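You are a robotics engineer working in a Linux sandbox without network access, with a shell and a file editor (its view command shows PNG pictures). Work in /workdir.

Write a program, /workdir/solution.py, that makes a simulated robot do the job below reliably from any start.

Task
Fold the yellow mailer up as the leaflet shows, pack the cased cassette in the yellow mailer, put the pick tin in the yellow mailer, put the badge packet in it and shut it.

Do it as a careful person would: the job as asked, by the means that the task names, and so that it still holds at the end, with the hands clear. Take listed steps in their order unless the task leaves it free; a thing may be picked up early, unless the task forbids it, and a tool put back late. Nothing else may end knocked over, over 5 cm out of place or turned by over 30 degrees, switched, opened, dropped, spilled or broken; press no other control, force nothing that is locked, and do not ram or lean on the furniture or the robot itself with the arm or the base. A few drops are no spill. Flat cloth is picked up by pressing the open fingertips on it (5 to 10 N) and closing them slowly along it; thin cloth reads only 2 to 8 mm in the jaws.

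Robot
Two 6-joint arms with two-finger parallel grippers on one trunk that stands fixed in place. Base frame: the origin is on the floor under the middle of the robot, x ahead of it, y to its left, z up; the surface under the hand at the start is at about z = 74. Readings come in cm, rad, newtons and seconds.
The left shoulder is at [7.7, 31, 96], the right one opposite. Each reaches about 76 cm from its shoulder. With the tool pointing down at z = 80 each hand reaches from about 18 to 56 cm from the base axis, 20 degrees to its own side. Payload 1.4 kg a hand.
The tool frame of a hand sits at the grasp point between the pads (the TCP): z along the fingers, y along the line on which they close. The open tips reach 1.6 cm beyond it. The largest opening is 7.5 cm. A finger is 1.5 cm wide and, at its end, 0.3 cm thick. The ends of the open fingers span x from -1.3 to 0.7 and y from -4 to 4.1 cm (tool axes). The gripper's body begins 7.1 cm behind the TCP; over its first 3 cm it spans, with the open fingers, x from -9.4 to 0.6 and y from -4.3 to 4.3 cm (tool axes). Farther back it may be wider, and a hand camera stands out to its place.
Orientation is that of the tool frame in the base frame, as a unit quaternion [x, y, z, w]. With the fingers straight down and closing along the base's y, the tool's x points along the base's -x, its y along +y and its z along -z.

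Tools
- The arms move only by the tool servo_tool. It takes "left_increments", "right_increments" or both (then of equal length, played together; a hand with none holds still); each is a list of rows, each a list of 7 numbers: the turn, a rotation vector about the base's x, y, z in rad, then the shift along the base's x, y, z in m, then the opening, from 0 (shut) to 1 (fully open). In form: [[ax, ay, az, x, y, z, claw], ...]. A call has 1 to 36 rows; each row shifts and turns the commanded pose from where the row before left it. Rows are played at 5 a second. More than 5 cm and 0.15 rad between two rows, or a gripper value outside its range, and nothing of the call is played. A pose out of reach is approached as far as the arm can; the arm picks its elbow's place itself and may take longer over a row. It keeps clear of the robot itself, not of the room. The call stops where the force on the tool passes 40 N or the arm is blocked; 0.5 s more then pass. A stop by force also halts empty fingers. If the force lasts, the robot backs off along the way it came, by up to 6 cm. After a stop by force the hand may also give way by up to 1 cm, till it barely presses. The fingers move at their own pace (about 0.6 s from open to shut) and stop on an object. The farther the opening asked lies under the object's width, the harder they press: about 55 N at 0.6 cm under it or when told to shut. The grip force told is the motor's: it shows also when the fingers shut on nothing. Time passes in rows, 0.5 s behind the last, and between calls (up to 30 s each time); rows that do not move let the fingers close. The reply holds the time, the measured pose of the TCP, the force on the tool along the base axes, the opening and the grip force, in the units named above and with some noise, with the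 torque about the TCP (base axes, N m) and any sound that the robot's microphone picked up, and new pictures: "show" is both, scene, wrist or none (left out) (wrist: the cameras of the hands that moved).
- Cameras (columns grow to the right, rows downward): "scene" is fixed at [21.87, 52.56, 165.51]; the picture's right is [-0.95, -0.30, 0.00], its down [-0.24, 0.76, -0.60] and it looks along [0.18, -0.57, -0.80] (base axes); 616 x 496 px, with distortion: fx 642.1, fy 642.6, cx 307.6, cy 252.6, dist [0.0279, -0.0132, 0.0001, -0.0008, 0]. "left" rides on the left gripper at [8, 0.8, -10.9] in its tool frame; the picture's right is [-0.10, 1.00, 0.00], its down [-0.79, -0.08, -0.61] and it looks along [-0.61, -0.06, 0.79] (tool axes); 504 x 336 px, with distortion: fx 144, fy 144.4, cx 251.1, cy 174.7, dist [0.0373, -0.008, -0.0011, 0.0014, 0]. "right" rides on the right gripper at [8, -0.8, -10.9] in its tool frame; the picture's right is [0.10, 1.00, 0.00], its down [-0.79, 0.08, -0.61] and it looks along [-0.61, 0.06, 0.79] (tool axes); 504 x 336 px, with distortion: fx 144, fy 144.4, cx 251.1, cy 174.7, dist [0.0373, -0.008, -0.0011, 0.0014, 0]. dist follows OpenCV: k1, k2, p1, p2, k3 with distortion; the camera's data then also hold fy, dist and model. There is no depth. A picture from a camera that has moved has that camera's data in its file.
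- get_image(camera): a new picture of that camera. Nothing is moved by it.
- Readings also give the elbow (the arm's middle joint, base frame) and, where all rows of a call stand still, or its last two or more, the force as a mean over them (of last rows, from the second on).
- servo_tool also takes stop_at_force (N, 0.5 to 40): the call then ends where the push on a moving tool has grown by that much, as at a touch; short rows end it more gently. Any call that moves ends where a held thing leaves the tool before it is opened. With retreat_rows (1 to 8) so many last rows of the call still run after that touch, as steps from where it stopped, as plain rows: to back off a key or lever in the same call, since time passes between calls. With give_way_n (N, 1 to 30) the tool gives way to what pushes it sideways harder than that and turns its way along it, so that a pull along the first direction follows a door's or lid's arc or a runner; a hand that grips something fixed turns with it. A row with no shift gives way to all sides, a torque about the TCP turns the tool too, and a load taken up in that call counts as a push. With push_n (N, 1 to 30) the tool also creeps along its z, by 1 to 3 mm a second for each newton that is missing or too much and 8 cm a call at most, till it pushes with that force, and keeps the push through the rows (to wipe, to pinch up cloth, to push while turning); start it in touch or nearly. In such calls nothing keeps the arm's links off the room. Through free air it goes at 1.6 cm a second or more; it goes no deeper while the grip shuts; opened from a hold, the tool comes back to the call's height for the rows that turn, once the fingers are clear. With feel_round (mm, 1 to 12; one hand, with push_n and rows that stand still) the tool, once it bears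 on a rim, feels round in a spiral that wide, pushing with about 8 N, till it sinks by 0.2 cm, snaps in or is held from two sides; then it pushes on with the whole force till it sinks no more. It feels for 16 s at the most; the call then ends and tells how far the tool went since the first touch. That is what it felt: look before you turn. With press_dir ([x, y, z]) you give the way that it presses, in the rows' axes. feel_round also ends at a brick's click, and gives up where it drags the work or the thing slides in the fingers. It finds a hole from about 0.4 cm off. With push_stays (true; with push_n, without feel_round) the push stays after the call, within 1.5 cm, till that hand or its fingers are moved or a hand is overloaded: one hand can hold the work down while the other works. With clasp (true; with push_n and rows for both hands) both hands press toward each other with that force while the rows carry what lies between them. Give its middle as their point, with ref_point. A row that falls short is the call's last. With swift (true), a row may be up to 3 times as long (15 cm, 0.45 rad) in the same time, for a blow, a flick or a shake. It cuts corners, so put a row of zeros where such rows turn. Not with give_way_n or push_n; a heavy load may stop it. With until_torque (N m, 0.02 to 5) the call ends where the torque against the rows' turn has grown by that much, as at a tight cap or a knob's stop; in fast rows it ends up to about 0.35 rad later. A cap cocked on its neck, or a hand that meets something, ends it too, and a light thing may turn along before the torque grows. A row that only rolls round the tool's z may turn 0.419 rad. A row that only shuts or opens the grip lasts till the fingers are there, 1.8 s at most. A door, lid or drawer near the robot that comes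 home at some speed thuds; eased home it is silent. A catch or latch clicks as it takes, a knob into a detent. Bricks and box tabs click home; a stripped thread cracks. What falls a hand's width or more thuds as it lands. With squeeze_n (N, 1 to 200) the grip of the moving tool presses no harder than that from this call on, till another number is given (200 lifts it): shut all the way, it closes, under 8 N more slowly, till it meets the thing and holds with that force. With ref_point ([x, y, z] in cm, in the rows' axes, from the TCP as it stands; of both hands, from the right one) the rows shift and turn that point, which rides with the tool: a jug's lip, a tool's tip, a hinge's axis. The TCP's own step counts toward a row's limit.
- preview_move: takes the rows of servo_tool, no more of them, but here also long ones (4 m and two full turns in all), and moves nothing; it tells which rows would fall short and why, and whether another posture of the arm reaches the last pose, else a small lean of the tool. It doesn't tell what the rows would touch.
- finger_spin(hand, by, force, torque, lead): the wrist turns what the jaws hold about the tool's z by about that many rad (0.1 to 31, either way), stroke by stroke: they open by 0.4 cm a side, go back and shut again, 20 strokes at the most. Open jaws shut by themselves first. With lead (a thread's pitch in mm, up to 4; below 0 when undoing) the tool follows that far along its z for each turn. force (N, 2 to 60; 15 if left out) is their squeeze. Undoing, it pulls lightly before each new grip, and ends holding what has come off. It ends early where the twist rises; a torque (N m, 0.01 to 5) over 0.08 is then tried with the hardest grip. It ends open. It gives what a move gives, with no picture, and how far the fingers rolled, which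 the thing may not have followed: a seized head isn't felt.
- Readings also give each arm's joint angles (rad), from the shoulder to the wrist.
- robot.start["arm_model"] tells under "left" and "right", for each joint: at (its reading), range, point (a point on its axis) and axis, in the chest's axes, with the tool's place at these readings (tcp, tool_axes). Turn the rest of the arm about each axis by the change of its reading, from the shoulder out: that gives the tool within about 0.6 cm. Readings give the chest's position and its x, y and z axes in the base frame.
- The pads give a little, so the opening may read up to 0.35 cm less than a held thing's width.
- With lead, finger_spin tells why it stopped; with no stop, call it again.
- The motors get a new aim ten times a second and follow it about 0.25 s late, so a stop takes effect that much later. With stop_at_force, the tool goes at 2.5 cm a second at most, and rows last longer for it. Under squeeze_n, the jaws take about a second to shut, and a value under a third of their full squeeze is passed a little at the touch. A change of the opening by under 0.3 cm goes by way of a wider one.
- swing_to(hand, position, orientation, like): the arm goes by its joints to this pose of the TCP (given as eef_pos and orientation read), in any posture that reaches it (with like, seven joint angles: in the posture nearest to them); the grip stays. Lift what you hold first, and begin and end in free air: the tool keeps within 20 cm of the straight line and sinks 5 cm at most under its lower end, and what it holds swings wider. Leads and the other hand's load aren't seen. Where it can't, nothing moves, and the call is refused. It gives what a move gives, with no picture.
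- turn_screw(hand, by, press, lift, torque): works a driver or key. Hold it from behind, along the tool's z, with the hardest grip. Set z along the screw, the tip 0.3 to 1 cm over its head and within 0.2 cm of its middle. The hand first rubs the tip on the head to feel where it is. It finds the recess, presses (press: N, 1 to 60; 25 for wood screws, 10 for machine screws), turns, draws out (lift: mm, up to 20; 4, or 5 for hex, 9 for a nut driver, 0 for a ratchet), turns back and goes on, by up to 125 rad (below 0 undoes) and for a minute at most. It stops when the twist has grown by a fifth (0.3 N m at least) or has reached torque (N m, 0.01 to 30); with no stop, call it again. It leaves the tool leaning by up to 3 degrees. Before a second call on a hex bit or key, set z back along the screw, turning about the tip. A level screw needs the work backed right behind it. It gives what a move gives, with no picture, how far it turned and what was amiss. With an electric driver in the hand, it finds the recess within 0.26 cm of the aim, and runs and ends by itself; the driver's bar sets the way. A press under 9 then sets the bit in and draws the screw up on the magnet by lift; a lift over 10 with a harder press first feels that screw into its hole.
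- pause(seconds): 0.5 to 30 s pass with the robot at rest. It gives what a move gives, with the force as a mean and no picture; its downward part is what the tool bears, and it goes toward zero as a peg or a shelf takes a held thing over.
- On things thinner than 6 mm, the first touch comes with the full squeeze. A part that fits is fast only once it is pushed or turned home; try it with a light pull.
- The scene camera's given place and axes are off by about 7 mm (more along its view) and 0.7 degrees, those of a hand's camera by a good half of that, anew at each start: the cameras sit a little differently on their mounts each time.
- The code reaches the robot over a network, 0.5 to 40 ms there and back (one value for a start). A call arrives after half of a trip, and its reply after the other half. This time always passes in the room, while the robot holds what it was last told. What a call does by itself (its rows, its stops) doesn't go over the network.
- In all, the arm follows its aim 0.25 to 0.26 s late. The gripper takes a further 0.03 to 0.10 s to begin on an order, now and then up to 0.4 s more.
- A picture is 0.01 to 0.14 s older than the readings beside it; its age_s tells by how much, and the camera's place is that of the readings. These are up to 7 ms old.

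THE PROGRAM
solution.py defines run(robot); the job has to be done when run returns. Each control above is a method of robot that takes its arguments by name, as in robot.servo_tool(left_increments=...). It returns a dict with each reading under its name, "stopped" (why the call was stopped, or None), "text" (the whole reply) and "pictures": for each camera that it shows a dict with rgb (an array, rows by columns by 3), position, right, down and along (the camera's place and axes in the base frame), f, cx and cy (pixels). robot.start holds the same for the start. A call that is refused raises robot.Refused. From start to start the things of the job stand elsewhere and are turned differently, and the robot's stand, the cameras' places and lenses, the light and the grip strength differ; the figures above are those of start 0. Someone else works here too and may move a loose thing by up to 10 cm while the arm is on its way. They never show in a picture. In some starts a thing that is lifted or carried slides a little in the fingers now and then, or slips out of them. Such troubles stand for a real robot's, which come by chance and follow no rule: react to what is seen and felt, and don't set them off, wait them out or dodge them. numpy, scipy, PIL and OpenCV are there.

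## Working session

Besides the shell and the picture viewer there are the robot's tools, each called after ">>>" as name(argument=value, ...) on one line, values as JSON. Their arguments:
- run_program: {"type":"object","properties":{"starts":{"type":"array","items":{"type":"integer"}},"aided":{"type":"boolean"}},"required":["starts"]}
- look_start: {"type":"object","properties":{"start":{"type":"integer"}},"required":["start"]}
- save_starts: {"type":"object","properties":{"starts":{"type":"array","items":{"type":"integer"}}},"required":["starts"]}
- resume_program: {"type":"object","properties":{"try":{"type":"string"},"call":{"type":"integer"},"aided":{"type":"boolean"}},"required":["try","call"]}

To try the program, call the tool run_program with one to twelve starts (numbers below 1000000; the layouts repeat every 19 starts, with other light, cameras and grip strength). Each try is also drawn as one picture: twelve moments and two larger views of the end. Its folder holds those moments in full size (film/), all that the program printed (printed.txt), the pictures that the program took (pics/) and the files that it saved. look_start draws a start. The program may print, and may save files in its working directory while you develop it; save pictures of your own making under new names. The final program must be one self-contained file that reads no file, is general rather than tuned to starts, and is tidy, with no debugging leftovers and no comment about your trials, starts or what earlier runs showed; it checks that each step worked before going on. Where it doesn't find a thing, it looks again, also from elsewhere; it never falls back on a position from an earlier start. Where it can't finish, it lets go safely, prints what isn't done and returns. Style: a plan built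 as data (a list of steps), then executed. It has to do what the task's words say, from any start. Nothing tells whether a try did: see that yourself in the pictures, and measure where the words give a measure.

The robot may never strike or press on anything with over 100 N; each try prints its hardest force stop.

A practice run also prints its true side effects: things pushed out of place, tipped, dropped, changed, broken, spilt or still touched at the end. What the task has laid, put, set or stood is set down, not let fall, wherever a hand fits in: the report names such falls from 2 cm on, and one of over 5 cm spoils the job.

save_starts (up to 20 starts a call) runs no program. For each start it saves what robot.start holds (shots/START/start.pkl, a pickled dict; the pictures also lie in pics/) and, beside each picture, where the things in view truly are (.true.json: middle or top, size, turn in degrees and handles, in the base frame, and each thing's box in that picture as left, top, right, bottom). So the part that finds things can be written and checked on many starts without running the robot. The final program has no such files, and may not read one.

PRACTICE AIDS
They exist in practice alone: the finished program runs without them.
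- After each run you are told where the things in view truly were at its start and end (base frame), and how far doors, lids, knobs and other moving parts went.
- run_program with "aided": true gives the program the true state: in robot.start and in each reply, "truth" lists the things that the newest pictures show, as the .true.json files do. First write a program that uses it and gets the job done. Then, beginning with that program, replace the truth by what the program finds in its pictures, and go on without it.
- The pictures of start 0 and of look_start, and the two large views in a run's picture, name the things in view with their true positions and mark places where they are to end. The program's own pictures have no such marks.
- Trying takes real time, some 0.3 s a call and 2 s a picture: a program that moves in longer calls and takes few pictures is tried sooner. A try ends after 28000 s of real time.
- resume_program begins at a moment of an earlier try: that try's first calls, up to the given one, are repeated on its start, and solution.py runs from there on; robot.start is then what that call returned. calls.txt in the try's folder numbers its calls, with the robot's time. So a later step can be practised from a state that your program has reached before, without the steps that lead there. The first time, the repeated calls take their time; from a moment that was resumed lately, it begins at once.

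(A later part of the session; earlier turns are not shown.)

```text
Not yet done: fold the right back ear.
Trouble (fold the lid's wings in): the arms fell short with the left hand.
Not yet done: fold the lid's wings in.
The mailer is folded, packed and shut.

start 205: the program ran to its end; ended at 645 s after 549 calls; force stops 1, the hardest at 40 N; side effects: none; picture: runs/094_start205/film.png
truly, at the start (base frame, cm): yellow mailer middle [36.4, -10.7, 74.1], turned -103.0 degrees; cased cassette middle [51.3, -36.2, 77.4], turned 2.0 degrees; yellow mailer inside top [36.8, -10.8, 74.3], turned -103.0 degrees; pick tin middle [56.3, 12.2, 74.8], turned -24.0 degrees; badge packet middle [38.5, 21.8, 74.8], turned -45.0 degrees; yellow mailer left front ear middle [29.8, 2.7, 74.1], turned to -0.0 degrees (shut 90.0, open 0.0); yellow mailer left wall top middle [40.2, 5.8, 74.1], turned to 0.0 degrees (shut 90.0, open 0.0); yellow mailer left inner wall middle [41.0, 9.7, 74.1], turned to 0.0 degrees (shut 90.0, open 0.0); yellow mailer left outer wall middle [39.3, 1.9, 74.1], turned to -0.0 degrees (shut 90.0, open 0.0); yellow mailer right outer wall middle [33.5, -23.4, 74.1], turned to -0.0 degrees (shut 90.0, open 0.0); yellow mailer right wall top middle [32.6, -27.3, 74.1], turned to 0.0 degrees (shut 90.0, open 0.0); yellow mailer right front ear middle [24.7, -20.0, 74.1], turned to -0.0 degrees (shut 90.0, open 0.0); yellow mailer right inner wall middle [31.8, -31.1, 74.1], turned to 0.0 degrees (shut 90.0, open 0.0); yellow mailer front wall middle [27.1, -8.6, 74.1], turned to 0.0 degrees (shut 90.0, open 0.0); yellow mailer right back ear middle [43.0, -24.2, 74.1], turned to 0.0 degrees (shut 90.0, open 0.0); yellow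 mailer left back ear middle [48.2, -1.5, 74.1], turned to 0.0 degrees (shut 90.0, open 0.0)
truly, at the end (base frame, cm): yellow mailer left wall top middle [35.5, 7.1, 81.5], turned to 85.3 degrees (shut 90.0, open 0.0); yellow mailer right wall top middle [36.8, -10.9, 81.5], turned to 87.3 degrees (shut 90.0, open 0.0); yellow mailer left outer wall middle [35.4, 7.4, 77.8], turned to 89.6 degrees (shut 90.0, open 0.0); yellow mailer left front ear middle [31.8, 6.8, 77.9], turned to 89.5 degrees (shut 90.0, open 0.0); yellow mailer left lid wing middle [36.5, 6.4, 78.6], turned to 89.2 degrees (shut 90.0, open 0.0); yellow mailer left inner wall middle [35.5, 6.7, 77.9], turned to 94.1 degrees (shut 90.0, open 0.0); yellow mailer right front ear middle [33.1, -11.1, 77.9], turned to 89.5 degrees (shut 90.0, open 0.0); yellow mailer right outer wall middle [36.8, -11.2, 77.8], turned to 89.6 degrees (shut 90.0, open 0.0); yellow mailer right lid wing middle [37.7, -10.0, 78.6], turned to 89.2 degrees (shut 90.0, open 0.0); yellow mailer right inner wall middle [36.8, -10.5, 77.9], turned to 92.1 degrees (shut 90.0, open 0.0); yellow mailer lid middle [37.0, -1.8, 81.3], turned to 96.8 degrees (shut 90.0, open 0.0); yellow mailer tuck flap middle [30.9, -2.3, 77.9], turned to 82.0 degrees (shut 90.0, open 0.0); yellow mailer front wall middle [29.8, -2.3, 77.7], turned to 83.8 degrees (shut 90.0, open 0.0); yellow mailer back wall middle [42.4, -1.4, 77.8], turned to 84.4 degrees (shut 90.0, open 0.0); purple plug middle [33.4, 41.1, 74.6], turned 0.0 degrees; blue plug middle [30.4, 42.7, 74.6], turned 0.0 degrees
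truly, parts that move: yellow mailer left front ear turns from 90 (shut) to 0 (open) degrees: -0 at the start, -20.4 to 164.3 on the way, 89.5 at the end; yellow mailer left wall top turns from 90 (shut) to 0 (open) degrees: 0 at the start, -0.3 to 98.7 on the way, 85.3 at the end; yellow mailer left inner wall turns from 90 (shut) to 0 (open) degrees: 0 at the start, -0.1 to 120.1 on the way, 94.1 at the end; yellow mailer left outer wall turns from 90 (shut) to 0 (open) degrees: -0 at the start, -0.1 to 90.4 on the way, 89.6 at the end; yellow mailer right outer wall turns from 90 (shut) to 0 (open) degrees: -0 at the start, -0.1 to 90.5 on the way, 89.6 at the end; yellow mailer right wall top turns from 90 (shut) to 0 (open) degrees: 0 at the start, 0 to 89.8 on the way, 87.3 at the end; yellow mailer right front ear turns from 90 (shut) to 0 (open) degrees: -0 at the start, -20.4 to 165.6 on the way, 89.5 at the end; yellow mailer right inner wall turns from 90 (shut) to 0 (open) degrees: 0 at the start, -0.1 to 120 on the way, 92.1 at the end
Not yet done: square the blank up.
The mailer is folded, packed and shut.

start 206: the program ran to its end; ended at 642 s after 547 calls; force stops 0; side effects: none; picture: runs/094_start206/film.png
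truly, at the start (base frame, cm): yellow mailer middle [46.2, -18.3, 74.1], turned -103.0 degrees; cased cassette middle [41.1, -48.4, 77.4], turned 2.0 degrees; yellow mailer inside top [46.6, -18.4, 74.3], turned -103.0 degrees; pick tin middle [46.8, 17.3, 74.8], turned 143.0 degrees; badge packet middle [38.8, 5.0, 74.8], turned 20.0 degrees; red plug middle [34.4, 37.1, 74.6], turned 0.0 degrees; yellow plug middle [37.4, 36.8, 74.6], turned 0.0 degrees; yellow mailer right front ear middle [34.5, -27.6, 74.1], turned to -0.0 degrees (shut 90.0, open 0.0); blue plug middle [40.4, 32.7, 74.6], turned 0.0 degrees; yellow mailer front wall middle [37.0, -16.2, 74.1], turned to -0.0 degrees (shut 90.0, open 0.0); purple plug middle [43.4, 31.1, 74.6], turned 0.0 degrees; yellow mailer right outer wall middle [43.3, -31.0, 74.1], turned to -0.0 degrees (shut 90.0, open 0.0); yellow mailer right wall top middle [42.5, -34.9, 74.1], turned to 0.0 degrees (shut 90.0, open 0.0); yellow mailer right inner wall middle [41.6, -38.7, 74.1], turned to 0.0 degrees (shut 90.0, open 0.0); yellow mailer left front ear middle [39.7, -4.9, 74.1], turned to -0.0 degrees (shut 90.0, open 0.0); modular synthesiser middle [53.3, 51.5, 77.1], turned -90.0 degrees
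truly, at the end (base frame, cm): yellow mailer left wall top middle [37.5, 7.3, 81.5], turned to 87.1 degrees (shut 90.0, open 0.0); yellow mailer right wall top middle [38.2, -10.8, 81.5], turned to 88.0 degrees (shut 90.0, open 0.0); yellow mailer left front ear middle [33.9, 7.1, 77.9], turned to 89.5 degrees (shut 90.0, open 0.0); yellow mailer left outer wall middle [37.5, 7.6, 77.8], turned to 89.6 degrees (shut 90.0, open 0.0); yellow mailer left lid wing middle [38.4, 6.5, 78.6], turned to 89.2 degrees (shut 90.0, open 0.0); yellow mailer left inner wall middle [37.5, 6.9, 77.9], turned to 92.3 degrees (shut 90.0, open 0.0); yellow mailer right front ear middle [34.6, -10.9, 77.9], turned to 89.5 degrees (shut 90.0, open 0.0); yellow mailer right outer wall middle [38.2, -11.1, 77.8], turned to 89.6 degrees (shut 90.0, open 0.0); yellow mailer right inner wall middle [38.2, -10.4, 77.9], turned to 91.5 degrees (shut 90.0, open 0.0); yellow mailer right lid wing middle [39.0, -9.9, 78.6], turned to 89.1 degrees (shut 90.0, open 0.0); yellow mailer lid middle [38.6, -1.7, 81.3], turned to 96.3 degrees (shut 90.0, open 0.0); blue plug middle [40.4, 32.7, 74.6], turned 0.0 degrees; purple plug middle [43.4, 31.1, 74.6], turned 0.0 degrees; yellow mailer tuck flap middle [32.6, -2.0, 77.9], turned to 82.6 degrees (shut 90.0, open 0.0); yellow mailer front wall middle [31.6, -2.0, 77.8], turned to 84.8 degrees (shut 90.0, open 0.0); red plug middle [34.4, 37.1, 74.6], turned 0.0 degrees
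truly, parts that move: yellow mailer right front ear turns from 90 (shut) to 0 (open) degrees: -0 at the start, -22.6 to 164.5 on the way, 89.5 at the end; yellow mailer front wall turns from 90 (shut) to 0 (open) degrees: -0 at the start, -0 to 144.8 on the way, 84.8 at the end; yellow mailer right outer wall turns from 90 (shut) to 0 (open) degrees: -0 at the start, -0.1 to 90.4 on the way, 89.6 at the end; yellow mailer right wall top turns from 90 (shut) to 0 (open) degrees: 0 at the start, -0.3 to 98.4 on the way, 88 at the end; yellow mailer right inner wall turns from 90 (shut) to 0 (open) degrees: 0 at the start, -0.1 to 118.2 on the way, 91.5 at the end; yellow mailer left front ear turns from 90 (shut) to 0 (open) degrees: -0 at the start, -22.6 to 163.4 on the way, 89.5 at the end; yellow mailer left wall top turns from 90 (shut) to 0 (open) degrees: 0 at the start, -0.1 to 91.5 on the way, 87.1 at the end; yellow mailer left outer wall turns from 90 (shut) to 0 (open) degrees: -0 at the start, -0.2 to 90.4 on the way, 89.6 at the end
Not yet done: square the blank up.
The mailer is folded, packed and shut.

start 207: the program ran to its end; ended at 669 s after 547 calls; force stops 1, the hardest at 40 N; side effects: none; picture: runs/094_start207/film.png
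truly, at the start (base frame, cm): yellow mailer middle [27.9, -7.2, 74.1], turned -107.0 degrees; cased cassette middle [32.8, -40.0, 77.4], turned 11.0 degrees; yellow mailer inside top [28.2, -7.3, 74.3], turned -107.0 degrees; pick tin middle [20.7, 12.5, 74.8], turned 18.0 degrees; badge packet middle [33.2, 25.3, 74.8], turned -42.0 degrees; yellow mailer left wall top middle [32.8, 9.1, 74.1], turned to 0.0 degrees (shut 90.0, open 0.0); yellow mailer left outer wall middle [31.6, 5.3, 74.1], turned to -0.0 degrees (shut 90.0, open 0.0); yellow mailer left inner wall middle [33.9, 12.8, 74.1], turned to 0.0 degrees (shut 90.0, open 0.0); yellow mailer left front ear middle [22.2, 6.7, 74.1], turned to -0.0 degrees (shut 90.0, open 0.0); yellow mailer left back ear middle [40.2, 1.2, 74.1], turned to 0.0 degrees (shut 90.0, open 0.0); yellow mailer right back ear middle [33.5, -21.0, 74.1], turned to 0.0 degrees (shut 90.0, open 0.0); yellow mailer right outer wall middle [24.1, -19.6, 74.1], turned to -0.0 degrees (shut 90.0, open 0.0); yellow mailer back wall middle [37.0, -9.9, 74.1], turned to -0.0 degrees (shut 90.0, open 0.0); yellow mailer front wall middle [18.7, -4.4, 74.1], turned to -0.0 degrees (shut 90.0, open 0.0); yellow mailer right wall top middle [23.0, -23.4, 74.1], turned to 0.0 degrees (shut 90.0, open 0.0); yellow mailer left lid wing middle [49.1, -2.2, 74.1], turned to 0.0 degrees (shut 90.0, open 0.0)
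truly, at the end (base frame, cm): yellow mailer left wall top middle [36.3, 7.0, 81.5], turned to 86.7 degrees (shut 90.0, open 0.0); yellow mailer right wall top middle [37.7, -11.0, 81.5], turned to 89.2 degrees (shut 90.0, open 0.0); yellow mailer left outer wall middle [36.3, 7.3, 77.8], turned to 89.6 degrees (shut 90.0, open 0.0); yellow mailer left front ear middle [32.7, 6.7, 77.9], turned to 89.5 degrees (shut 90.0, open 0.0); yellow mailer left lid wing middle [37.2, 6.3, 78.6], turned to 89.2 degrees (shut 90.0, open 0.0); yellow mailer left inner wall middle [36.3, 6.6, 77.9], turned to 92.7 degrees (shut 90.0, open 0.0); yellow mailer right front ear middle [34.1, -11.3, 77.9], turned to 89.5 degrees (shut 90.0, open 0.0); yellow mailer right outer wall middle [37.7, -11.3, 77.8], turned to 89.6 degrees (shut 90.0, open 0.0); yellow mailer right lid wing middle [38.5, -10.2, 78.6], turned to 89.2 degrees (shut 90.0, open 0.0); yellow mailer right inner wall middle [37.7, -10.6, 77.9], turned to 90.2 degrees (shut 90.0, open 0.0); yellow mailer lid middle [37.8, -2.0, 81.3], turned to 96.2 degrees (shut 90.0, open 0.0); yellow mailer tuck flap middle [31.8, -2.4, 77.9], turned to 82.6 degrees (shut 90.0, open 0.0); yellow mailer front wall middle [30.8, -2.5, 77.8], turned to 84.2 degrees (shut 90.0, open 0.0); yellow mailer back wall middle [43.2, -1.5, 77.8], turned to 85.0 degrees (shut 90.0, open 0.0); purple plug middle [28.4, 36.1, 74.6], turned 0.0 degrees; blue plug middle [25.4, 37.7, 74.6], turned 0.0 degrees
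truly, parts that move: yellow mailer left wall top turns from 90 (shut) to 0 (open) degrees: 0 at the start, -0.4 to 99.3 on the way, 86.7 at the end; yellow mailer left outer wall turns from 90 (shut) to 0 (open) degrees: -0 at the start, -1 to 90.4 on the way, 89.6 at the end; yellow mailer left inner wall turns from 90 (shut) to 0 (open) degrees: 0 at the start, 0 to 119.9 on the way, 92.7 at the end; yellow mailer left front ear turns from 90 (shut) to 0 (open) degrees: -0 at the start, -24.3 to 166.4 on the way, 89.5 at the end; yellow mailer left back ear turns from 90 (shut) to 0 (open) degrees: 0 at the start, 0 to 172 on the way, 89.5 at the end; yellow mailer right back ear turns from 90 (shut) to 0 (open) degrees: 0 at the start, 0 to 172 on the way, 89.5 at the end; yellow mailer right outer wall turns from 90 (shut) to 0 (open) degrees: -0 at the start, -0.2 to 90.4 on the way, 89.6 at the end; yellow mailer back wall turns from 90 (shut) to 0 (open) degrees: -0 at the start, -0 to 92.3 on the way, 85 at the end
Trouble (crease the front wall): the arms stopped in row 18 (left hand): the force on the tool passed its limit at 40 N (the readings are from after the stop); the commanded pose is now the measured one.
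Not yet done: crease the front wall.
The mailer is folded, packed and shut.

start 208: the program ran to its end; ended at 695 s after 580 calls; force stops 1, the hardest at 40 N; side effects: none; picture: runs/094_start208/film.png
truly, at the start (base frame, cm): yellow mailer middle [24.7, -12.9, 74.1], turned -79.0 degrees; cased cassette middle [50.4, -41.9, 77.4], turned -1.0 degrees; yellow mailer inside top [25.1, -12.8, 74.3], turned -79.0 degrees; pick tin middle [38.3, 17.5, 74.8], turned 12.0 degrees; badge packet middle [51.2, 7.6, 74.8], turned -22.0 degrees; yellow mailer right back ear middle [36.2, -22.5, 74.1], turned to 0.0 degrees (shut 90.0, open 0.0); yellow mailer left wall top middle [21.5, 3.8, 74.1], turned to 0.0 degrees (shut 90.0, open 0.0); yellow mailer left back ear middle [31.8, 0.3, 74.1], turned to 0.0 degrees (shut 90.0, open 0.0); yellow mailer left outer wall middle [22.3, -0.1, 74.1], turned to -0.0 degrees (shut 90.0, open 0.0); yellow mailer left inner wall middle [20.8, 7.7, 74.1], turned to 0.0 degrees (shut 90.0, open 0.0); yellow mailer right outer wall middle [27.2, -25.6, 74.1], turned to -0.0 degrees (shut 90.0, open 0.0); yellow mailer back wall middle [34.1, -11.1, 74.1], turned to -0.0 degrees (shut 90.0, open 0.0); yellow mailer right wall top middle [27.9, -29.5, 74.1], turned to 0.0 degrees (shut 90.0, open 0.0); yellow mailer right lid wing middle [45.4, -20.0, 74.1], turned to 0.0 degrees (shut 90.0, open 0.0); yellow mailer right inner wall middle [28.7, -33.4, 74.1], turned to 0.0 degrees (shut 90.0, open 0.0); yellow mailer left lid wing middle [41.3, 1.4, 74.1], turned to 0.0 degrees (shut 90.0, open 0.0)
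truly, at the end (base frame, cm): yellow mailer left wall top middle [37.4, 7.1, 81.5], turned to 85.9 degrees (shut 90.0, open 0.0); yellow mailer right wall top middle [38.7, -10.9, 81.5], turned to 88.6 degrees (shut 90.0, open 0.0); yellow mailer left front ear middle [34.0, 6.9, 77.8], turned to 89.5 degrees (shut 90.0, open 0.0); yellow mailer left outer wall middle [37.4, 7.4, 77.8], turned to 89.6 degrees (shut 90.0, open 0.0); yellow mailer left lid wing middle [38.4, 6.4, 78.6], turned to 89.2 degrees (shut 90.0, open 0.0); yellow mailer left inner wall middle [37.5, 6.7, 77.9], turned to 93.5 degrees (shut 90.0, open 0.0); yellow mailer right front ear middle [35.2, -11.1, 77.8], turned to 89.5 degrees (shut 90.0, open 0.0); yellow mailer right outer wall middle [38.8, -11.2, 77.8], turned to 89.6 degrees (shut 90.0, open 0.0); yellow mailer right inner wall middle [38.7, -10.5, 77.9], turned to 90.9 degrees (shut 90.0, open 0.0); yellow mailer right lid wing middle [39.6, -10.0, 78.6], turned to 89.2 degrees (shut 90.0, open 0.0); purple plug middle [28.4, 31.1, 74.6], turned 0.0 degrees; yellow mailer lid middle [38.9, -1.8, 81.3], turned to 96.5 degrees (shut 90.0, open 0.0); blue plug middle [25.4, 32.7, 74.6], turned 0.0 degrees; yellow mailer tuck flap middle [32.8, -2.3, 77.9], turned to 82.4 degrees (shut 90.0, open 0.0); yellow mailer front wall middle [32.0, -2.3, 77.8], turned to 86.0 degrees (shut 90.0, open 0.0); yellow mailer back wall middle [44.3, -1.4, 77.8], turned to 84.7 degrees (shut 90.0, open 0.0)
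truly, parts that move: yellow mailer right back ear turns from 90 (shut) to 0 (open) degrees: 0 at the start, 0 to 172 on the way, 89.5 at the end; yellow mailer left wall top turns from 90 (shut) to 0 (open) degrees: 0 at the start, -0.1 to 99 on the way, 85.9 at the end; yellow mailer left back ear turns from 90 (shut) to 0 (open) degrees: 0 at the start, 0 to 172 on the way, 89.5 at the end; yellow mailer left outer wall turns from 90 (shut) to 0 (open) degrees: -0 at the start, -0.4 to 90.4 on the way, 89.6 at the end; yellow mailer left inner wall turns from 90 (shut) to 0 (open) degrees: 0 at the start, -0.1 to 119.7 on the way, 93.5 at the end; yellow mailer right outer wall turns from 90 (shut) to 0 (open) degrees: -0 at the start, -0.2 to 90.4 on the way, 89.6 at the end; yellow mailer back wall turns from 90 (shut) to 0 (open) degrees: -0 at the start, -0 to 92.3 on the way, 84.7 at the end; yellow mailer right wall top turns from 90 (shut) to 0 (open) degrees: 0 at the start, 0 to 90.6 on the way, 88.6 at the end
Not yet done: stand the front wall up.
Trouble (stand the front wall up): the left fingers read 0.0 cm.
Not yet done: stand the front wall up.
The mailer is folded, packed and shut.

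start 209: the program ran to its end; ended at 695 s after 570 calls; force stops 0; side effects: none; picture: runs/094_start209/film.png
truly, at the start (base frame, cm): yellow mailer middle [33.8, -5.7, 74.1], turned -123.0 degrees; cased cassette middle [44.9, -38.7, 77.4], turned -26.0 degrees; yellow mailer inside top [34.1, -5.9, 74.3], turned -123.0 degrees; pick tin middle [66.3, 20.4, 74.8], turned -179.0 degrees; badge packet middle [56.6, 25.4, 74.8], turned 176.0 degrees; modular synthesiser middle [43.3, 56.5, 77.1], turned -90.0 degrees; yellow plug middle [27.4, 41.8, 74.6], turned 0.0 degrees; red plug middle [24.4, 42.1, 74.6], turned 0.0 degrees; blue plug middle [30.4, 37.7, 74.6], turned 0.0 degrees; purple plug middle [33.4, 36.1, 74.6], turned 0.0 degrees; yellow mailer right front ear middle [19.6, -10.5, 74.1], turned to -0.0 degrees (shut 90.0, open 0.0); yellow mailer right outer wall middle [26.8, -16.7, 74.1], turned to -0.0 degrees (shut 90.0, open 0.0); yellow mailer front wall middle [25.8, -0.6, 74.1], turned to -0.0 degrees (shut 90.0, open 0.0); yellow mailer right wall top middle [24.6, -20.0, 74.1], turned to 0.0 degrees (shut 90.0, open 0.0); yellow mailer right inner wall middle [22.5, -23.3, 74.1], turned to 0.0 degrees (shut 90.0, open 0.0); yellow mailer right back ear middle [35.4, -20.6, 74.1], turned to 0.0 degrees (shut 90.0, open 0.0)
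truly, at the end (base frame, cm): yellow mailer left wall top middle [38.5, 7.4, 81.5], turned to 86.9 degrees (shut 90.0, open 0.0); yellow mailer right wall top middle [38.2, -10.7, 81.5], turned to 88.5 degrees (shut 90.0, open 0.0); yellow mailer left front ear middle [34.9, 7.4, 77.9], turned to 89.5 degrees (shut 90.0, open 0.0); yellow mailer left outer wall middle [38.5, 7.7, 77.8], turned to 89.6 degrees (shut 90.0, open 0.0); yellow mailer left lid wing middle [39.4, 6.6, 78.6], turned to 89.2 degrees (shut 90.0, open 0.0); yellow mailer left inner wall middle [38.5, 7.0, 77.9], turned to 92.5 degrees (shut 90.0, open 0.0); yellow mailer right front ear middle [34.6, -10.6, 77.9], turned to 89.5 degrees (shut 90.0, open 0.0); yellow mailer right outer wall middle [38.2, -11.0, 77.8], turned to 89.6 degrees (shut 90.0, open 0.0); yellow mailer right inner wall middle [38.2, -10.3, 77.9], turned to 91.0 degrees (shut 90.0, open 0.0); yellow mailer right lid wing middle [39.1, -9.9, 78.6], turned to 89.2 degrees (shut 90.0, open 0.0); yellow mailer right back ear middle [41.7, -10.7, 77.9], turned to 89.5 degrees (shut 90.0, open 0.0); yellow mailer lid middle [39.1, -1.6, 81.3], turned to 96.4 degrees (shut 90.0, open 0.0); yellow mailer tuck flap middle [33.1, -1.5, 77.9], turned to 82.5 degrees (shut 90.0, open 0.0); yellow mailer front wall middle [32.1, -1.5, 77.8], turned to 85.3 degrees (shut 90.0, open 0.0); purple plug middle [33.4, 36.1, 74.6], turned 0.0 degrees; blue plug middle [30.4, 37.7, 74.6], turned 0.0 degrees
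truly, parts that move: yellow mailer right front ear turns from 90 (shut) to 0 (open) degrees: -0 at the start, -23 to 163.1 on the way, 89.5 at the end; yellow mailer right outer wall turns from 90 (shut) to 0 (open) degrees: -0 at the start, -0.1 to 90.4 on the way, 89.6 at the end; yellow mailer front wall turns from 90 (shut) to 0 (open) degrees: -0 at the start, -0 to 144.9 on the way, 85.3 at the end; yellow mailer right wall top turns from 90 (shut) to 0 (open) degrees: 0 at the start, 0 to 91.2 on the way, 88.5 at the end; yellow mailer right inner wall turns from 90 (shut) to 0 (open) degrees: 0 at the start, -0.1 to 118.6 on the way, 91 at the end; yellow mailer right back ear turns from 90 (shut) to 0 (open) degrees: 0 at the start, 0 to 172 on the way, 89.5 at the end; yellow mailer left outer wall turns from 90 (shut) to 0 (open) degrees: -0 at the start, -0 to 90.4 on the way, 89.6 at the end; yellow mailer left wall top turns from 90 (shut) to 0 (open) degrees: 0 at the start, -0.2 to 99.4 on the way, 86.9 at the end
Not yet done: bring far things within reach.
The mailer is folded, packed and shut.

start 210: the program ran to its end; ended at 423 s after 372 calls; force stops 1, the hardest at 40 N; side effects: none; picture: runs/094_start210/film.png
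truly, at the start (base frame, cm): yellow mailer middle [42.7, 8.6, 74.1], turned -105.0 degrees; cased cassette middle [43.9, -31.1, 77.4], turned 5.0 degrees; yellow mailer inside top [43.1, 8.5, 74.3], turned -105.0 degrees; pick tin middle [57.3, 37.4, 74.8], turned 33.0 degrees; badge packet middle [36.1, 37.6, 74.8], turned -1.0 degrees; yellow mailer left front ear middle [36.6, 22.3, 74.1], turned to -0.0 degrees (shut 90.0, open 0.0); yellow mailer left outer wall middle [46.0, 21.2, 74.1], turned to -0.0 degrees (shut 90.0, open 0.0); yellow mailer left wall top middle [47.0, 25.1, 74.1], turned to 0.0 degrees (shut 90.0, open 0.0); yellow mailer front wall middle [33.5, 11.0, 74.1], turned to -0.0 degrees (shut 90.0, open 0.0); yellow mailer left inner wall middle [48.0, 28.9, 74.1], turned to 0.0 degrees (shut 90.0, open 0.0); yellow mailer right front ear middle [30.7, -0.3, 74.1], turned to -0.0 degrees (shut 90.0, open 0.0); yellow mailer right wall top middle [38.5, -7.8, 74.1], turned to 0.0 degrees (shut 90.0, open 0.0); yellow mailer right inner wall middle [37.5, -11.6, 74.1], turned to 0.0 degrees (shut 90.0, open 0.0); yellow mailer left back ear middle [54.8, 17.5, 74.1], turned to 0.0 degrees (shut 90.0, open 0.0); yellow mailer right outer wall middle [39.5, -3.9, 74.1], turned to -0.0 degrees (shut 90.0, open 0.0); purple plug middle [43.4, 46.1, 74.6], turned 0.0 degrees
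truly, at the end (base frame, cm): yellow mailer middle [39.7, 1.5, 77.5], turned -95.0 degrees; cased cassette middle [36.4, -30.6, 77.4], turned 0.0 degrees; pick tin middle [57.3, 37.4, 74.8], turned 33.0 degrees; badge packet middle [36.1, 37.6, 74.8], turned -1.0 degrees; yellow mailer left front ear middle [36.7, 13.4, 84.1], turned to -7.6 degrees (shut 90.0, open 0.0); yellow mailer right front ear middle [34.8, -9.8, 84.1], turned to -6.2 degrees (shut 90.0, open 0.0); yellow mailer right inner wall middle [37.9, -19.4, 77.5], turned to -0.1 degrees (shut 90.0, open 0.0); yellow mailer right wall top middle [38.3, -15.5, 77.5], turned to 0.1 degrees (shut 90.0, open 0.0); yellow mailer left inner wall middle [41.6, 22.3, 77.5], turned to -0.1 degrees (shut 90.0, open 0.0); yellow mailer left wall top middle [41.2, 18.4, 77.5], turned to 0.0 degrees (shut 90.0, open 0.0); yellow mailer right outer wall middle [38.6, -11.5, 77.5], turned to 0.0 degrees (shut 90.0, open 0.0); yellow mailer left outer wall middle [40.9, 14.4, 77.5], turned to 0.1 degrees (shut 90.0, open 0.0); yellow mailer front wall middle [36.1, 1.8, 84.1], turned to 76.5 degrees (shut 90.0, open 0.0); yellow mailer right back ear middle [47.3, -8.7, 76.8], turned to 79.2 degrees (shut 90.0, open 0.0); yellow mailer left back ear middle [48.9, 9.8, 76.9], turned to 87.9 degrees (shut 90.0, open 0.0); yellow mailer right lid wing middle [56.7, -11.0, 74.2], turned to 0.0 degrees (shut 90.0, open 0.0)
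truly, parts that move: yellow mailer left front ear turns from 90 (shut) to 0 (open) degrees: -0 at the start, -18.1 to 1.8 on the way, -7.6 at the end; yellow mailer left outer wall turns from 90 (shut) to 0 (open) degrees: -0 at the start, -0 to 3.2 on the way, 0.1 at the end; yellow mailer left wall top turns from 90 (shut) to 0 (open) degrees: 0 at the start, -0.1 to 0.3 on the way, 0 at the end; yellow mailer front wall turns from 90 (shut) to 0 (open) degrees: -0 at the start, -0 to 143.1 on the way, 76.5 at the end; yellow mailer left inner wall turns from 90 (shut) to 0 (open) degrees: 0 at the start, -0.1 to 0.2 on the way, -0.1 at the end; yellow mailer right front ear turns from 90 (shut) to 0 (open) degrees: -0 at the start, -18.1 to -0 on the way, -6.2 at the end; yellow mailer right wall top turns from 90 (shut) to 0 (open) degrees: 0 at the start, 0 to 0.3 on the way, 0.1 at the end; yellow mailer right inner wall turns from 90 (shut) to 0 (open) degrees: 0 at the start, -0.1 to 0 on the way, -0.1 at the end
Trouble (fold the left back ear): the finger does not get under the left back ear.
Not yet done: fold the left back ear.
Trouble (crease the front wall): the arms stopped in row 16 (right hand): the held thing left the tool; the commanded pose is now the measured one.
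Not yet done: crease the front wall.
Not yet done: bend the back wall further.
Not yet done: stand the front wall up.
Trouble (stand the front wall up): the arms stopped in row 8 (right hand): the force on the tool passed its limit at 40 N (the readings are from after the stop); the commanded pose is now the measured one.
Not yet done: stand the front wall up.
Trouble (stand the front wall up): the left fingers read 0.0 cm.
Not yet done: stand the front wall up.
Trouble (stand the front wall up): the left fingers read 0.0 cm.
Not yet done: stand the front wall up.
Trouble (stand the front wall up): the left fingers read 0.0 cm.
Not yet done: stand the front wall up.
Trouble (stand the front wall up): the left fingers read 0.0 cm.
Not yet done: stand the front wall up.
Not done: stand the front wall up; fold the right front ear in; fold the left front ear in; roll the left wall in; roll the right wall in; set the box in the middle; pack the cased cassette; pack the pick tin; pack the badge packet; crease the tuck flap; fold the lid's wings in; shut the lid; press the lid home.

start 211: the program ran to its end; ended at 712 s after 574 calls; force stops 0; side effects: none; picture: runs/094_start211/film.png
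truly, at the start (base frame, cm): yellow mailer middle [39.2, -10.0, 74.1], turned -94.0 degrees; cased cassette middle [56.4, -41.2, 77.4], turned 9.0 degrees; yellow mailer inside top [39.6, -10.0, 74.3], turned -94.0 degrees; pick tin middle [47.0, 20.6, 74.8], turned 130.0 degrees; badge packet middle [68.9, 9.6, 74.8], turned -46.0 degrees; yellow mailer left front ear middle [30.7, 2.3, 74.1], turned to -0.0 degrees (shut 90.0, open 0.0); yellow mailer left wall top middle [40.5, 6.9, 74.1], turned to 0.0 degrees (shut 90.0, open 0.0); yellow mailer left outer wall middle [40.2, 2.9, 74.1], turned to -0.0 degrees (shut 90.0, open 0.0); yellow mailer left inner wall middle [40.8, 10.8, 74.1], turned to 0.0 degrees (shut 90.0, open 0.0); yellow mailer right front ear middle [28.9, -20.9, 74.1], turned to -0.0 degrees (shut 90.0, open 0.0); yellow mailer front wall middle [29.7, -9.3, 74.1], turned to -0.0 degrees (shut 90.0, open 0.0); yellow mailer right outer wall middle [38.2, -23.0, 74.1], turned to -0.0 degrees (shut 90.0, open 0.0); yellow mailer left back ear middle [49.5, 0.9, 74.1], turned to 0.0 degrees (shut 90.0, open 0.0); yellow mailer right wall top middle [37.9, -27.0, 74.1], turned to 0.0 degrees (shut 90.0, open 0.0); yellow mailer right inner wall middle [37.6, -30.9, 74.1], turned to 0.0 degrees (shut 90.0, open 0.0); yellow mailer right back ear middle [47.7, -22.3, 74.1], turned to 0.0 degrees (shut 90.0, open 0.0)
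truly, at the end (base frame, cm): yellow mailer left wall top middle [37.4, 7.1, 81.5], turned to 85.4 degrees (shut 90.0, open 0.0); yellow mailer right wall top middle [37.8, -11.0, 81.5], turned to 87.7 degrees (shut 90.0, open 0.0); yellow mailer left front ear middle [33.9, 7.0, 77.8], turned to 89.5 degrees (shut 90.0, open 0.0); yellow mailer left outer wall middle [37.4, 7.4, 77.8], turned to 89.6 degrees (shut 90.0, open 0.0); yellow mailer left lid wing middle [38.3, 6.3, 78.6], turned to 89.2 degrees (shut 90.0, open 0.0); yellow mailer left inner wall middle [37.4, 6.7, 77.9], turned to 94.1 degrees (shut 90.0, open 0.0); yellow mailer right front ear middle [34.3, -11.0, 77.8], turned to 89.5 degrees (shut 90.0, open 0.0); yellow mailer right outer wall middle [37.8, -11.3, 77.8], turned to 89.6 degrees (shut 90.0, open 0.0); yellow mailer right inner wall middle [37.8, -10.6, 77.9], turned to 91.8 degrees (shut 90.0, open 0.0); yellow mailer right lid wing middle [38.7, -10.1, 78.6], turned to 89.2 degrees (shut 90.0, open 0.0); yellow mailer right back ear middle [41.4, -10.9, 77.9], turned to 89.5 degrees (shut 90.0, open 0.0); yellow mailer lid middle [38.4, -1.9, 81.3], turned to 96.7 degrees (shut 90.0, open 0.0); blue plug middle [40.4, 32.7, 74.6], turned 0.0 degrees; purple plug middle [43.4, 31.1, 74.6], turned 0.0 degrees; yellow mailer tuck flap middle [32.3, -2.1, 77.9], turned to 82.2 degrees (shut 90.0, open 0.0); yellow mailer front wall middle [31.4, -2.1, 77.8], turned to 85.9 degrees (shut 90.0, open 0.0)
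truly, parts that move: yellow mailer left front ear turns from 90 (shut) to 0 (open) degrees: -0 at the start, -23.1 to 164.9 on the way, 89.5 at the end; yellow mailer left wall top turns from 90 (shut) to 0 (open) degrees: 0 at the start, -0.1 to 98.9 on the way, 85.4 at the end; yellow mailer left outer wall turns from 90 (shut) to 0 (open) degrees: -0 at the start, -0.2 to 90.4 on the way, 89.6 at the end; yellow mailer left inner wall turns from 90 (shut) to 0 (open) degrees: 0 at the start, -0.1 to 120.8 on the way, 94.1 at the end; yellow mailer right front ear turns from 90 (shut) to 0 (open) degrees: -0 at the start, -23.1 to 164.3 on the way, 89.5 at the end; yellow mailer front wall turns from 90 (shut) to 0 (open) degrees: -0 at the start, -0 to 145 on the way, 85.9 at the end; yellow mailer right outer wall turns from 90 (shut) to 0 (open) degrees: -0 at the start, -0.5 to 90.4 on the way, 89.6 at the end; yellow mailer left back ear turns from 90 (shut) to 0 (open) degrees: 0 at the start, 0 to 172 on the way, 89.5 at the end
The mailer is folded, packed and shut.
```

View /workdir/runs/094_start200/film.png

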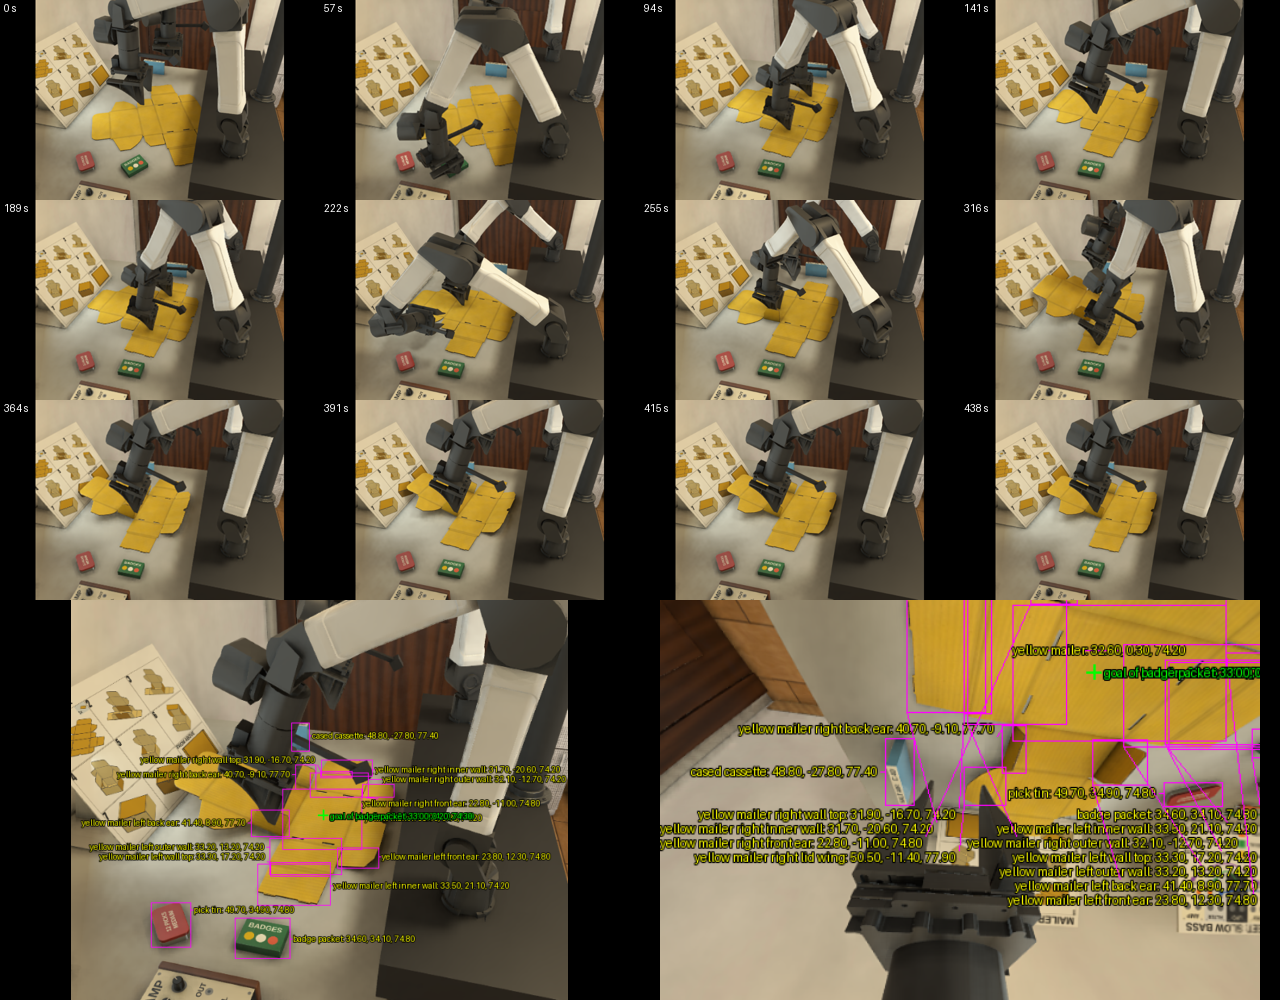

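View /workdir/runs/094_start210/film.png

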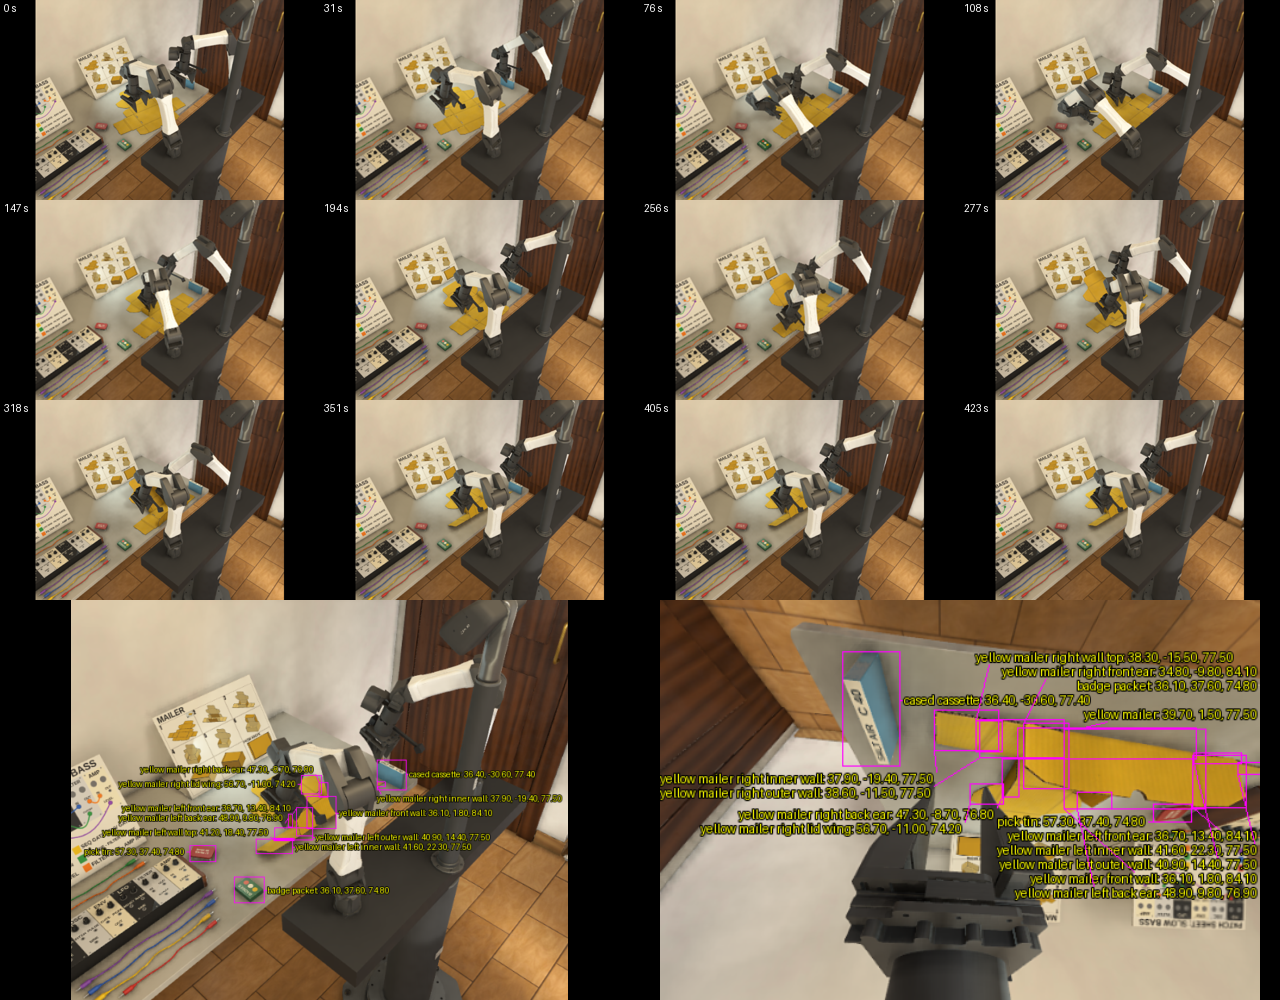

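```bash
cd /workdir && cp solution.py solution_094.py && ls runs/094_start200 runs/094_start200/pics | head -20 && cat mk.sh dev/x_dev.py lg.sh w.sh
```

```text
runs/094_start200:
calls.txt
film
film.png
pics
printed.txt
solution.py

runs/094_start200/pics:
000_left.json
000_left.png
000_right.json
000_right.png
000_scene.json
000_scene.png
001_scene.json
001_scene.png
002_right.json
002_right.png
003_left.json
#!/bin/bash
# mk.sh            : final program
# mk.sh dev [RUN STEP] [STOP]: with the recorder; RUN STEP resumes before that step
cd /workdir
cat dev/[a-i]_*.py > solution.py
if [ "$1" = dev ]; then
python3 - "$@" >> solution.py <<'P'
import sys,pickle,glob,base64,os
a=sys.argv[2:]
print('\nSTOP=',int(os.environ.get('STOP',99)))
if a:
    f=glob.glob(f'runs/{a[0]}*/states.pkl')[0]; s=pickle.load(open(f,'rb'))[int(a[1])]
    print('STATE=',repr(base64.b64encode(pickle.dumps(s,2)).decode())); print(f.split('/')[1],'call',s['call'],file=sys.stderr)
else: print('STATE=None')
P
cat dev/x_dev.py >> solution.py
fi
python3 -m py_compile solution.py
import pickle, base64, sys, time, traceback
np.set_printoptions(precision=1, suppress=True, linewidth=200)
LOG = open('log.txt', 'w')
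def log(*a):
    print(*a, file=LOG); LOG.flush()
def short(n):
    return ''.join(w[0] for w in n.split()) if ' ' in n else n
def plain(v):
    if isinstance(v, np.ndarray): return ('nd', v.tolist())
    if isinstance(v, dict): return {k: plain(x) for k, x in v.items()}
    if isinstance(v, np.generic): return v.item()
    if isinstance(v, (list, tuple)): return type(v)(plain(x) for x in v)
    return v
def unplain(v):
    if isinstance(v, tuple) and len(v) == 2 and v[0] == 'nd': return np.array(v[1])
    if isinstance(v, dict): return {k: unplain(x) for k, x in v.items()}
    if isinstance(v, (list, tuple)): return type(v)(unplain(x) for x in v)
    return v
class Spy:
    def __init__(s, robot):
        s.real, s.start, s.Refused, s.calls, s.pics, s.job = robot, robot.start, robot.Refused, 0, 0, None
        s.truth, s.shown, s.t, s.lastpics, s.looks = {}, {}, 0, {}, []
        s.take(robot.start)
    def take(s, r):
        for t in r.get('truth') or []: s.truth[t['name']] = t
        s.t = r.get('time_s', s.t)
    def angles(s):
        return {k[14:].replace(' flap', ''): t['now'] for k, t in s.truth.items() if 'now' in t and k.startswith('yellow')}
    def pose(s):
        m = s.truth.get('yellow mailer')
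        return m and np.array([*m['centre'], m['yaw'], m['tilt']])
    def where(s):
        names = [f for f in traceback.extract_stack()[:-2] if f.name not in ('play', 'move', 'go', 'grip', 'pinch', 'both', 'carry_out', 'run', 'dev_run', '<module>', '<listcomp>', 'moved', 'servo_tool', 'pause') and f.filename == log.__code__.co_filename]
        return '>'.join(f'{f.name[:12]}:{f.lineno}' for f in names[-2:])
    def moved(s, r, sides):
        s.calls += 1; s.take(r); out = f'{s.calls} t{s.t:.0f} {s.where()}'
        job = s.job
        for h in sides:
            job.hands.reading = r
            tip = carry(invert(job.mailer.pose) @ job.hands.pose(h), [0, 0, 1.6])
            lag = invert(job.mailer.pose)[:3, :3] @ gap(job.hands.read_pose(h), job.hands.command[h])[:3]
            out += f" {h[0].upper()}{tip} lag{lag} F{(invert(job.mailer.pose)[:3,:3]@r[h+'_force']).round().astype(int)} w{r[h+'_gripper_width']:.2f}" + (f" g{r[h+'_grasp_force']:.0f}" if r[h+'_gripper_width']>0.5 and r[h+'_grasp_force']>1 else '')
        for h in SIDES:
            if h not in sides and np.linalg.norm(r[h + '_force']) > 12: out += f" ({h[0]}F{(invert(job.mailer.pose)[:3,:3]@r[h+'_force']).round().astype(int)})"
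        out = ' '.join(out.split()).replace('[ ', '[')
        A = s.angles()
        ch = {k: v for k, v in A.items() if abs(v - s.shown.get(k, 0)) > 3}; s.shown.update(ch)
        if ch: out += ' | ' + ' '.join(f'{short(k)}={v:.0f}' for k, v in ch.items())
        p = s.pose()
        if p is not None and (abs(p - s.shown.get('M', 0)) > [0.4, 0.4, 0.4, 2, 3]).any(): s.shown['M'] = p; out += f' M{p}'
        for n in ('cased cassette', 'pick tin', 'badge packet'):
            t = s.truth.get(n)
            if t:
                p = np.array([*t['centre'], t['yaw'], t['tilt']])
                if (abs(p - s.shown.get(n, 0)) > [0.6, 0.6, 0.6, 5, 5]).any(): s.shown[n] = p; out += f' {n.split()[1]}{p}'
        for line in r['text'].splitlines():
            if 'heard' in line or 'reach' in line: out += ' !' + line.strip().replace('approached as far as the arm can: ','')[:90]
        if r['stopped']: out += ' STOP ' + str(r['stopped'])[:66]
        log(out)
        return r
    def servo_tool(s, **k):
        return s.moved(s.real.servo_tool(**k), [h for h in SIDES if h + '_increments' in k])
    def swing_to(s, **k):
        return s.moved(s.real.swing_to(**k), [k['hand']])
    def preview_move(s, **k):
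        r = s.real.preview_move(**k); s.calls += 1; log('   preview', r['text'][:110]); return r
    def pause(s, **k):
        return s.moved(s.real.pause(**k), [])
    def get_image(s, camera):
        r = s.real.get_image(camera=camera); s.calls += 1; s.pics += 1; s.take(r)
        s.lastpics[camera] = s.pics
        return r
def snapshot(job):
    spy = job.robot
    part = lambda o, *skip: {k: v for k, v in vars(o).items() if k not in skip}
    room = job.room and {**part(job.room), 'free': np.packbits(job.room.free).tobytes()}
    return plain(dict(call=spy.calls, truth=spy.truth, start={k: spy.start[k] for k in ('arm_model', 'chest position')},
                hands=part(job.hands, 'robot', 'arm', 'reading'), mailer=part(job.mailer, 'hands', 'outline'),
                items={n: part(i) for n, i in job.items.items()}, room=room, job=part(job, 'robot', 'hands', 'mailer', 'items', 'room')))
def restore(job, st):
    vars(job.hands).update(st['hands']); vars(job.mailer).update(st['mailer']); vars(job).update(st['job'])
    job.mailer.locked.add('base')
    for n, i in job.items.items(): vars(i).update(st['items'][n])
    if st['room']:
        job.room = Room.__new__(Room); vars(job.room).update(st['room'])
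        job.room.free = np.unpackbits(np.frombuffer(st['room']['free'], np.uint8)).reshape(Room.SHAPE) > 0
    for h in SIDES: job.hands.arm[h].error = job.mailer.errors[job.mailer.columns(h)]
_track = Mailer.track
def track(self, views, doubt, ranges):
    spy = self.hands.robot
    rec = dict(pics=dict(spy.lastpics), doubt=doubt, ranges=dict(ranges), call=spy.calls, truth=dict(spy.truth),
               reading={k: v for k, v in self.hands.reading.items() if k.startswith(('left', 'right'))},
               mailer={k: v for k, v in vars(self).items() if k not in ('hands', 'outline')})
    rec = plain(rec); rec['mailer']['locked'] = set(self.locked); t0 = time.process_time()
    ok = _track(self, views, doubt, ranges)
    spy.looks.append(rec); pickle.dump(spy.looks, open('looks.pkl', 'wb'), 2)
    f, c = self.support(views); A = spy.angles(); p = spy.pose()
    est = np.array([*self.pose[:3, 3], bearing(self.pose)])
    out = f'   LOOK{len(spy.looks)-1} pics..{spy.pics} {"ok" if ok else "FAILED"} {f/max(c,1):.2f}/{c} {time.process_time()-t0:.1f}s M{est}'
    if p is not None: out += f' err{np.r_[est[:2]-p[:2], wrap(est[3]-p[3])]}'
    out += ' ' + ' '.join(f'{short(k)}={v:.0f}' + (f'({A[k]:.0f})' if k in A else '') for k, v in self.folds.items() if k in ranges or abs(v - A.get(k, v)) > 6)
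    log(out)
    return ok
Mailer.track = track
_search, _fit = Item.search, Item.fit
DEPTH = [0]
def item_note(self, kind, match, pose):
    spy = SPY[0]; t = spy.truth.get(self.name)
    est = np.array([*pose[:3, 3], bearing(pose)]) if pose is not None else None
    log(f'   {kind} {self.name} pics..{spy.pics} {match:.2f} {est} size{self.size}' + (f" err{np.r_[est[:3]-t['centre'], wrap(est[3]-t['yaw'],180)]}" if t and pose is not None else ''))
def isearch(self, *a, **k):
    DEPTH[0] += 1; m = _search(self, *a, **k); DEPTH[0] -= 1; item_note(self, 'SEARCH', m, self.pose); return m
def ifit(self, *a, **k):
    r = _fit(self, *a, **k)
    if not DEPTH[0]: item_note(self, 'FIT', *r)
    return r
Item.search, Item.fit = isearch, ifit
SPY = []
_print = print
def print(*a, **k):
    _print(*a, **k)
    if 'file' not in k: log('#', *a)
def run(robot):
    st = STATE and unplain(pickle.loads(base64.b64decode(STATE)))
    spy = Spy(robot); SPY.append(spy)
    if st:
        spy.start.update(st['start']); spy.calls = st['call']; spy.truth = {**st['truth'], **spy.truth}
        spy.shown = spy.angles()
    job = spy.job = Job(spy); states = {}
    if st: restore(job, st)
    for index, step in enumerate(PLAN):
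        if st and index < st['index']: continue
        states[index] = {**snapshot(job), 'index': index}; pickle.dump(states, open('states.pkl', 'wb'), 2)
        if index >= STOP: print('stopped before', index, 't', spy.t); return
        log(f'== {index} {step.title} call {spy.calls} t {spy.t:.0f}')
        try: ok = carry_out(job, step)
        except Exception:
            print(traceback.format_exc()[-900:]); return
        if not ok: print('FAILED at', index, step.title, 't', spy.t); return
    print('ALL DONE t', spy.t)
#!/bin/bash
# lg.sh RUN START FROM [TO]: the log of steps FROM..TO
awk -v a=$3 -v b=${4:-$3} '/^== /{on=($2>=a && $2<=b)} on' /workdir/runs/$1*_start$2/log.txt | sed -E 's/ w0\.0[0-9]//g; s/lag/d/g; s/\. / /g; s/\.\]/]/g; s/ +/ /g; s/\[ /[/g; s/ \]/]/g; s/-0([] ])/0\1/g; s/^([0-9]+) t[0-9]+ [a-z_]+:/\1 /; s/>[a-z_]+:/>/'
#!/bin/bash
# w.sh RUN START FROM TO N: log without item noise
./lg.sh $1 $2 $3 $4 | sed -E 's/ (cassette|tin|packet)\[[^]]*\]//g; s/ STOP stopped in row/ STOP/; s/\(the readings are.*//' | cut -c1-${6:-250} | head -${5:-60}
```

```bash
cd /workdir && STOP=13 ./mk.sh dev && tail -3 solution.py
```

```text
            print(traceback.format_exc()[-900:]); return
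        if not ok: print('FAILED at', index, step.title, 't', spy.t); return
    print('ALL DONE t', spy.t)
```

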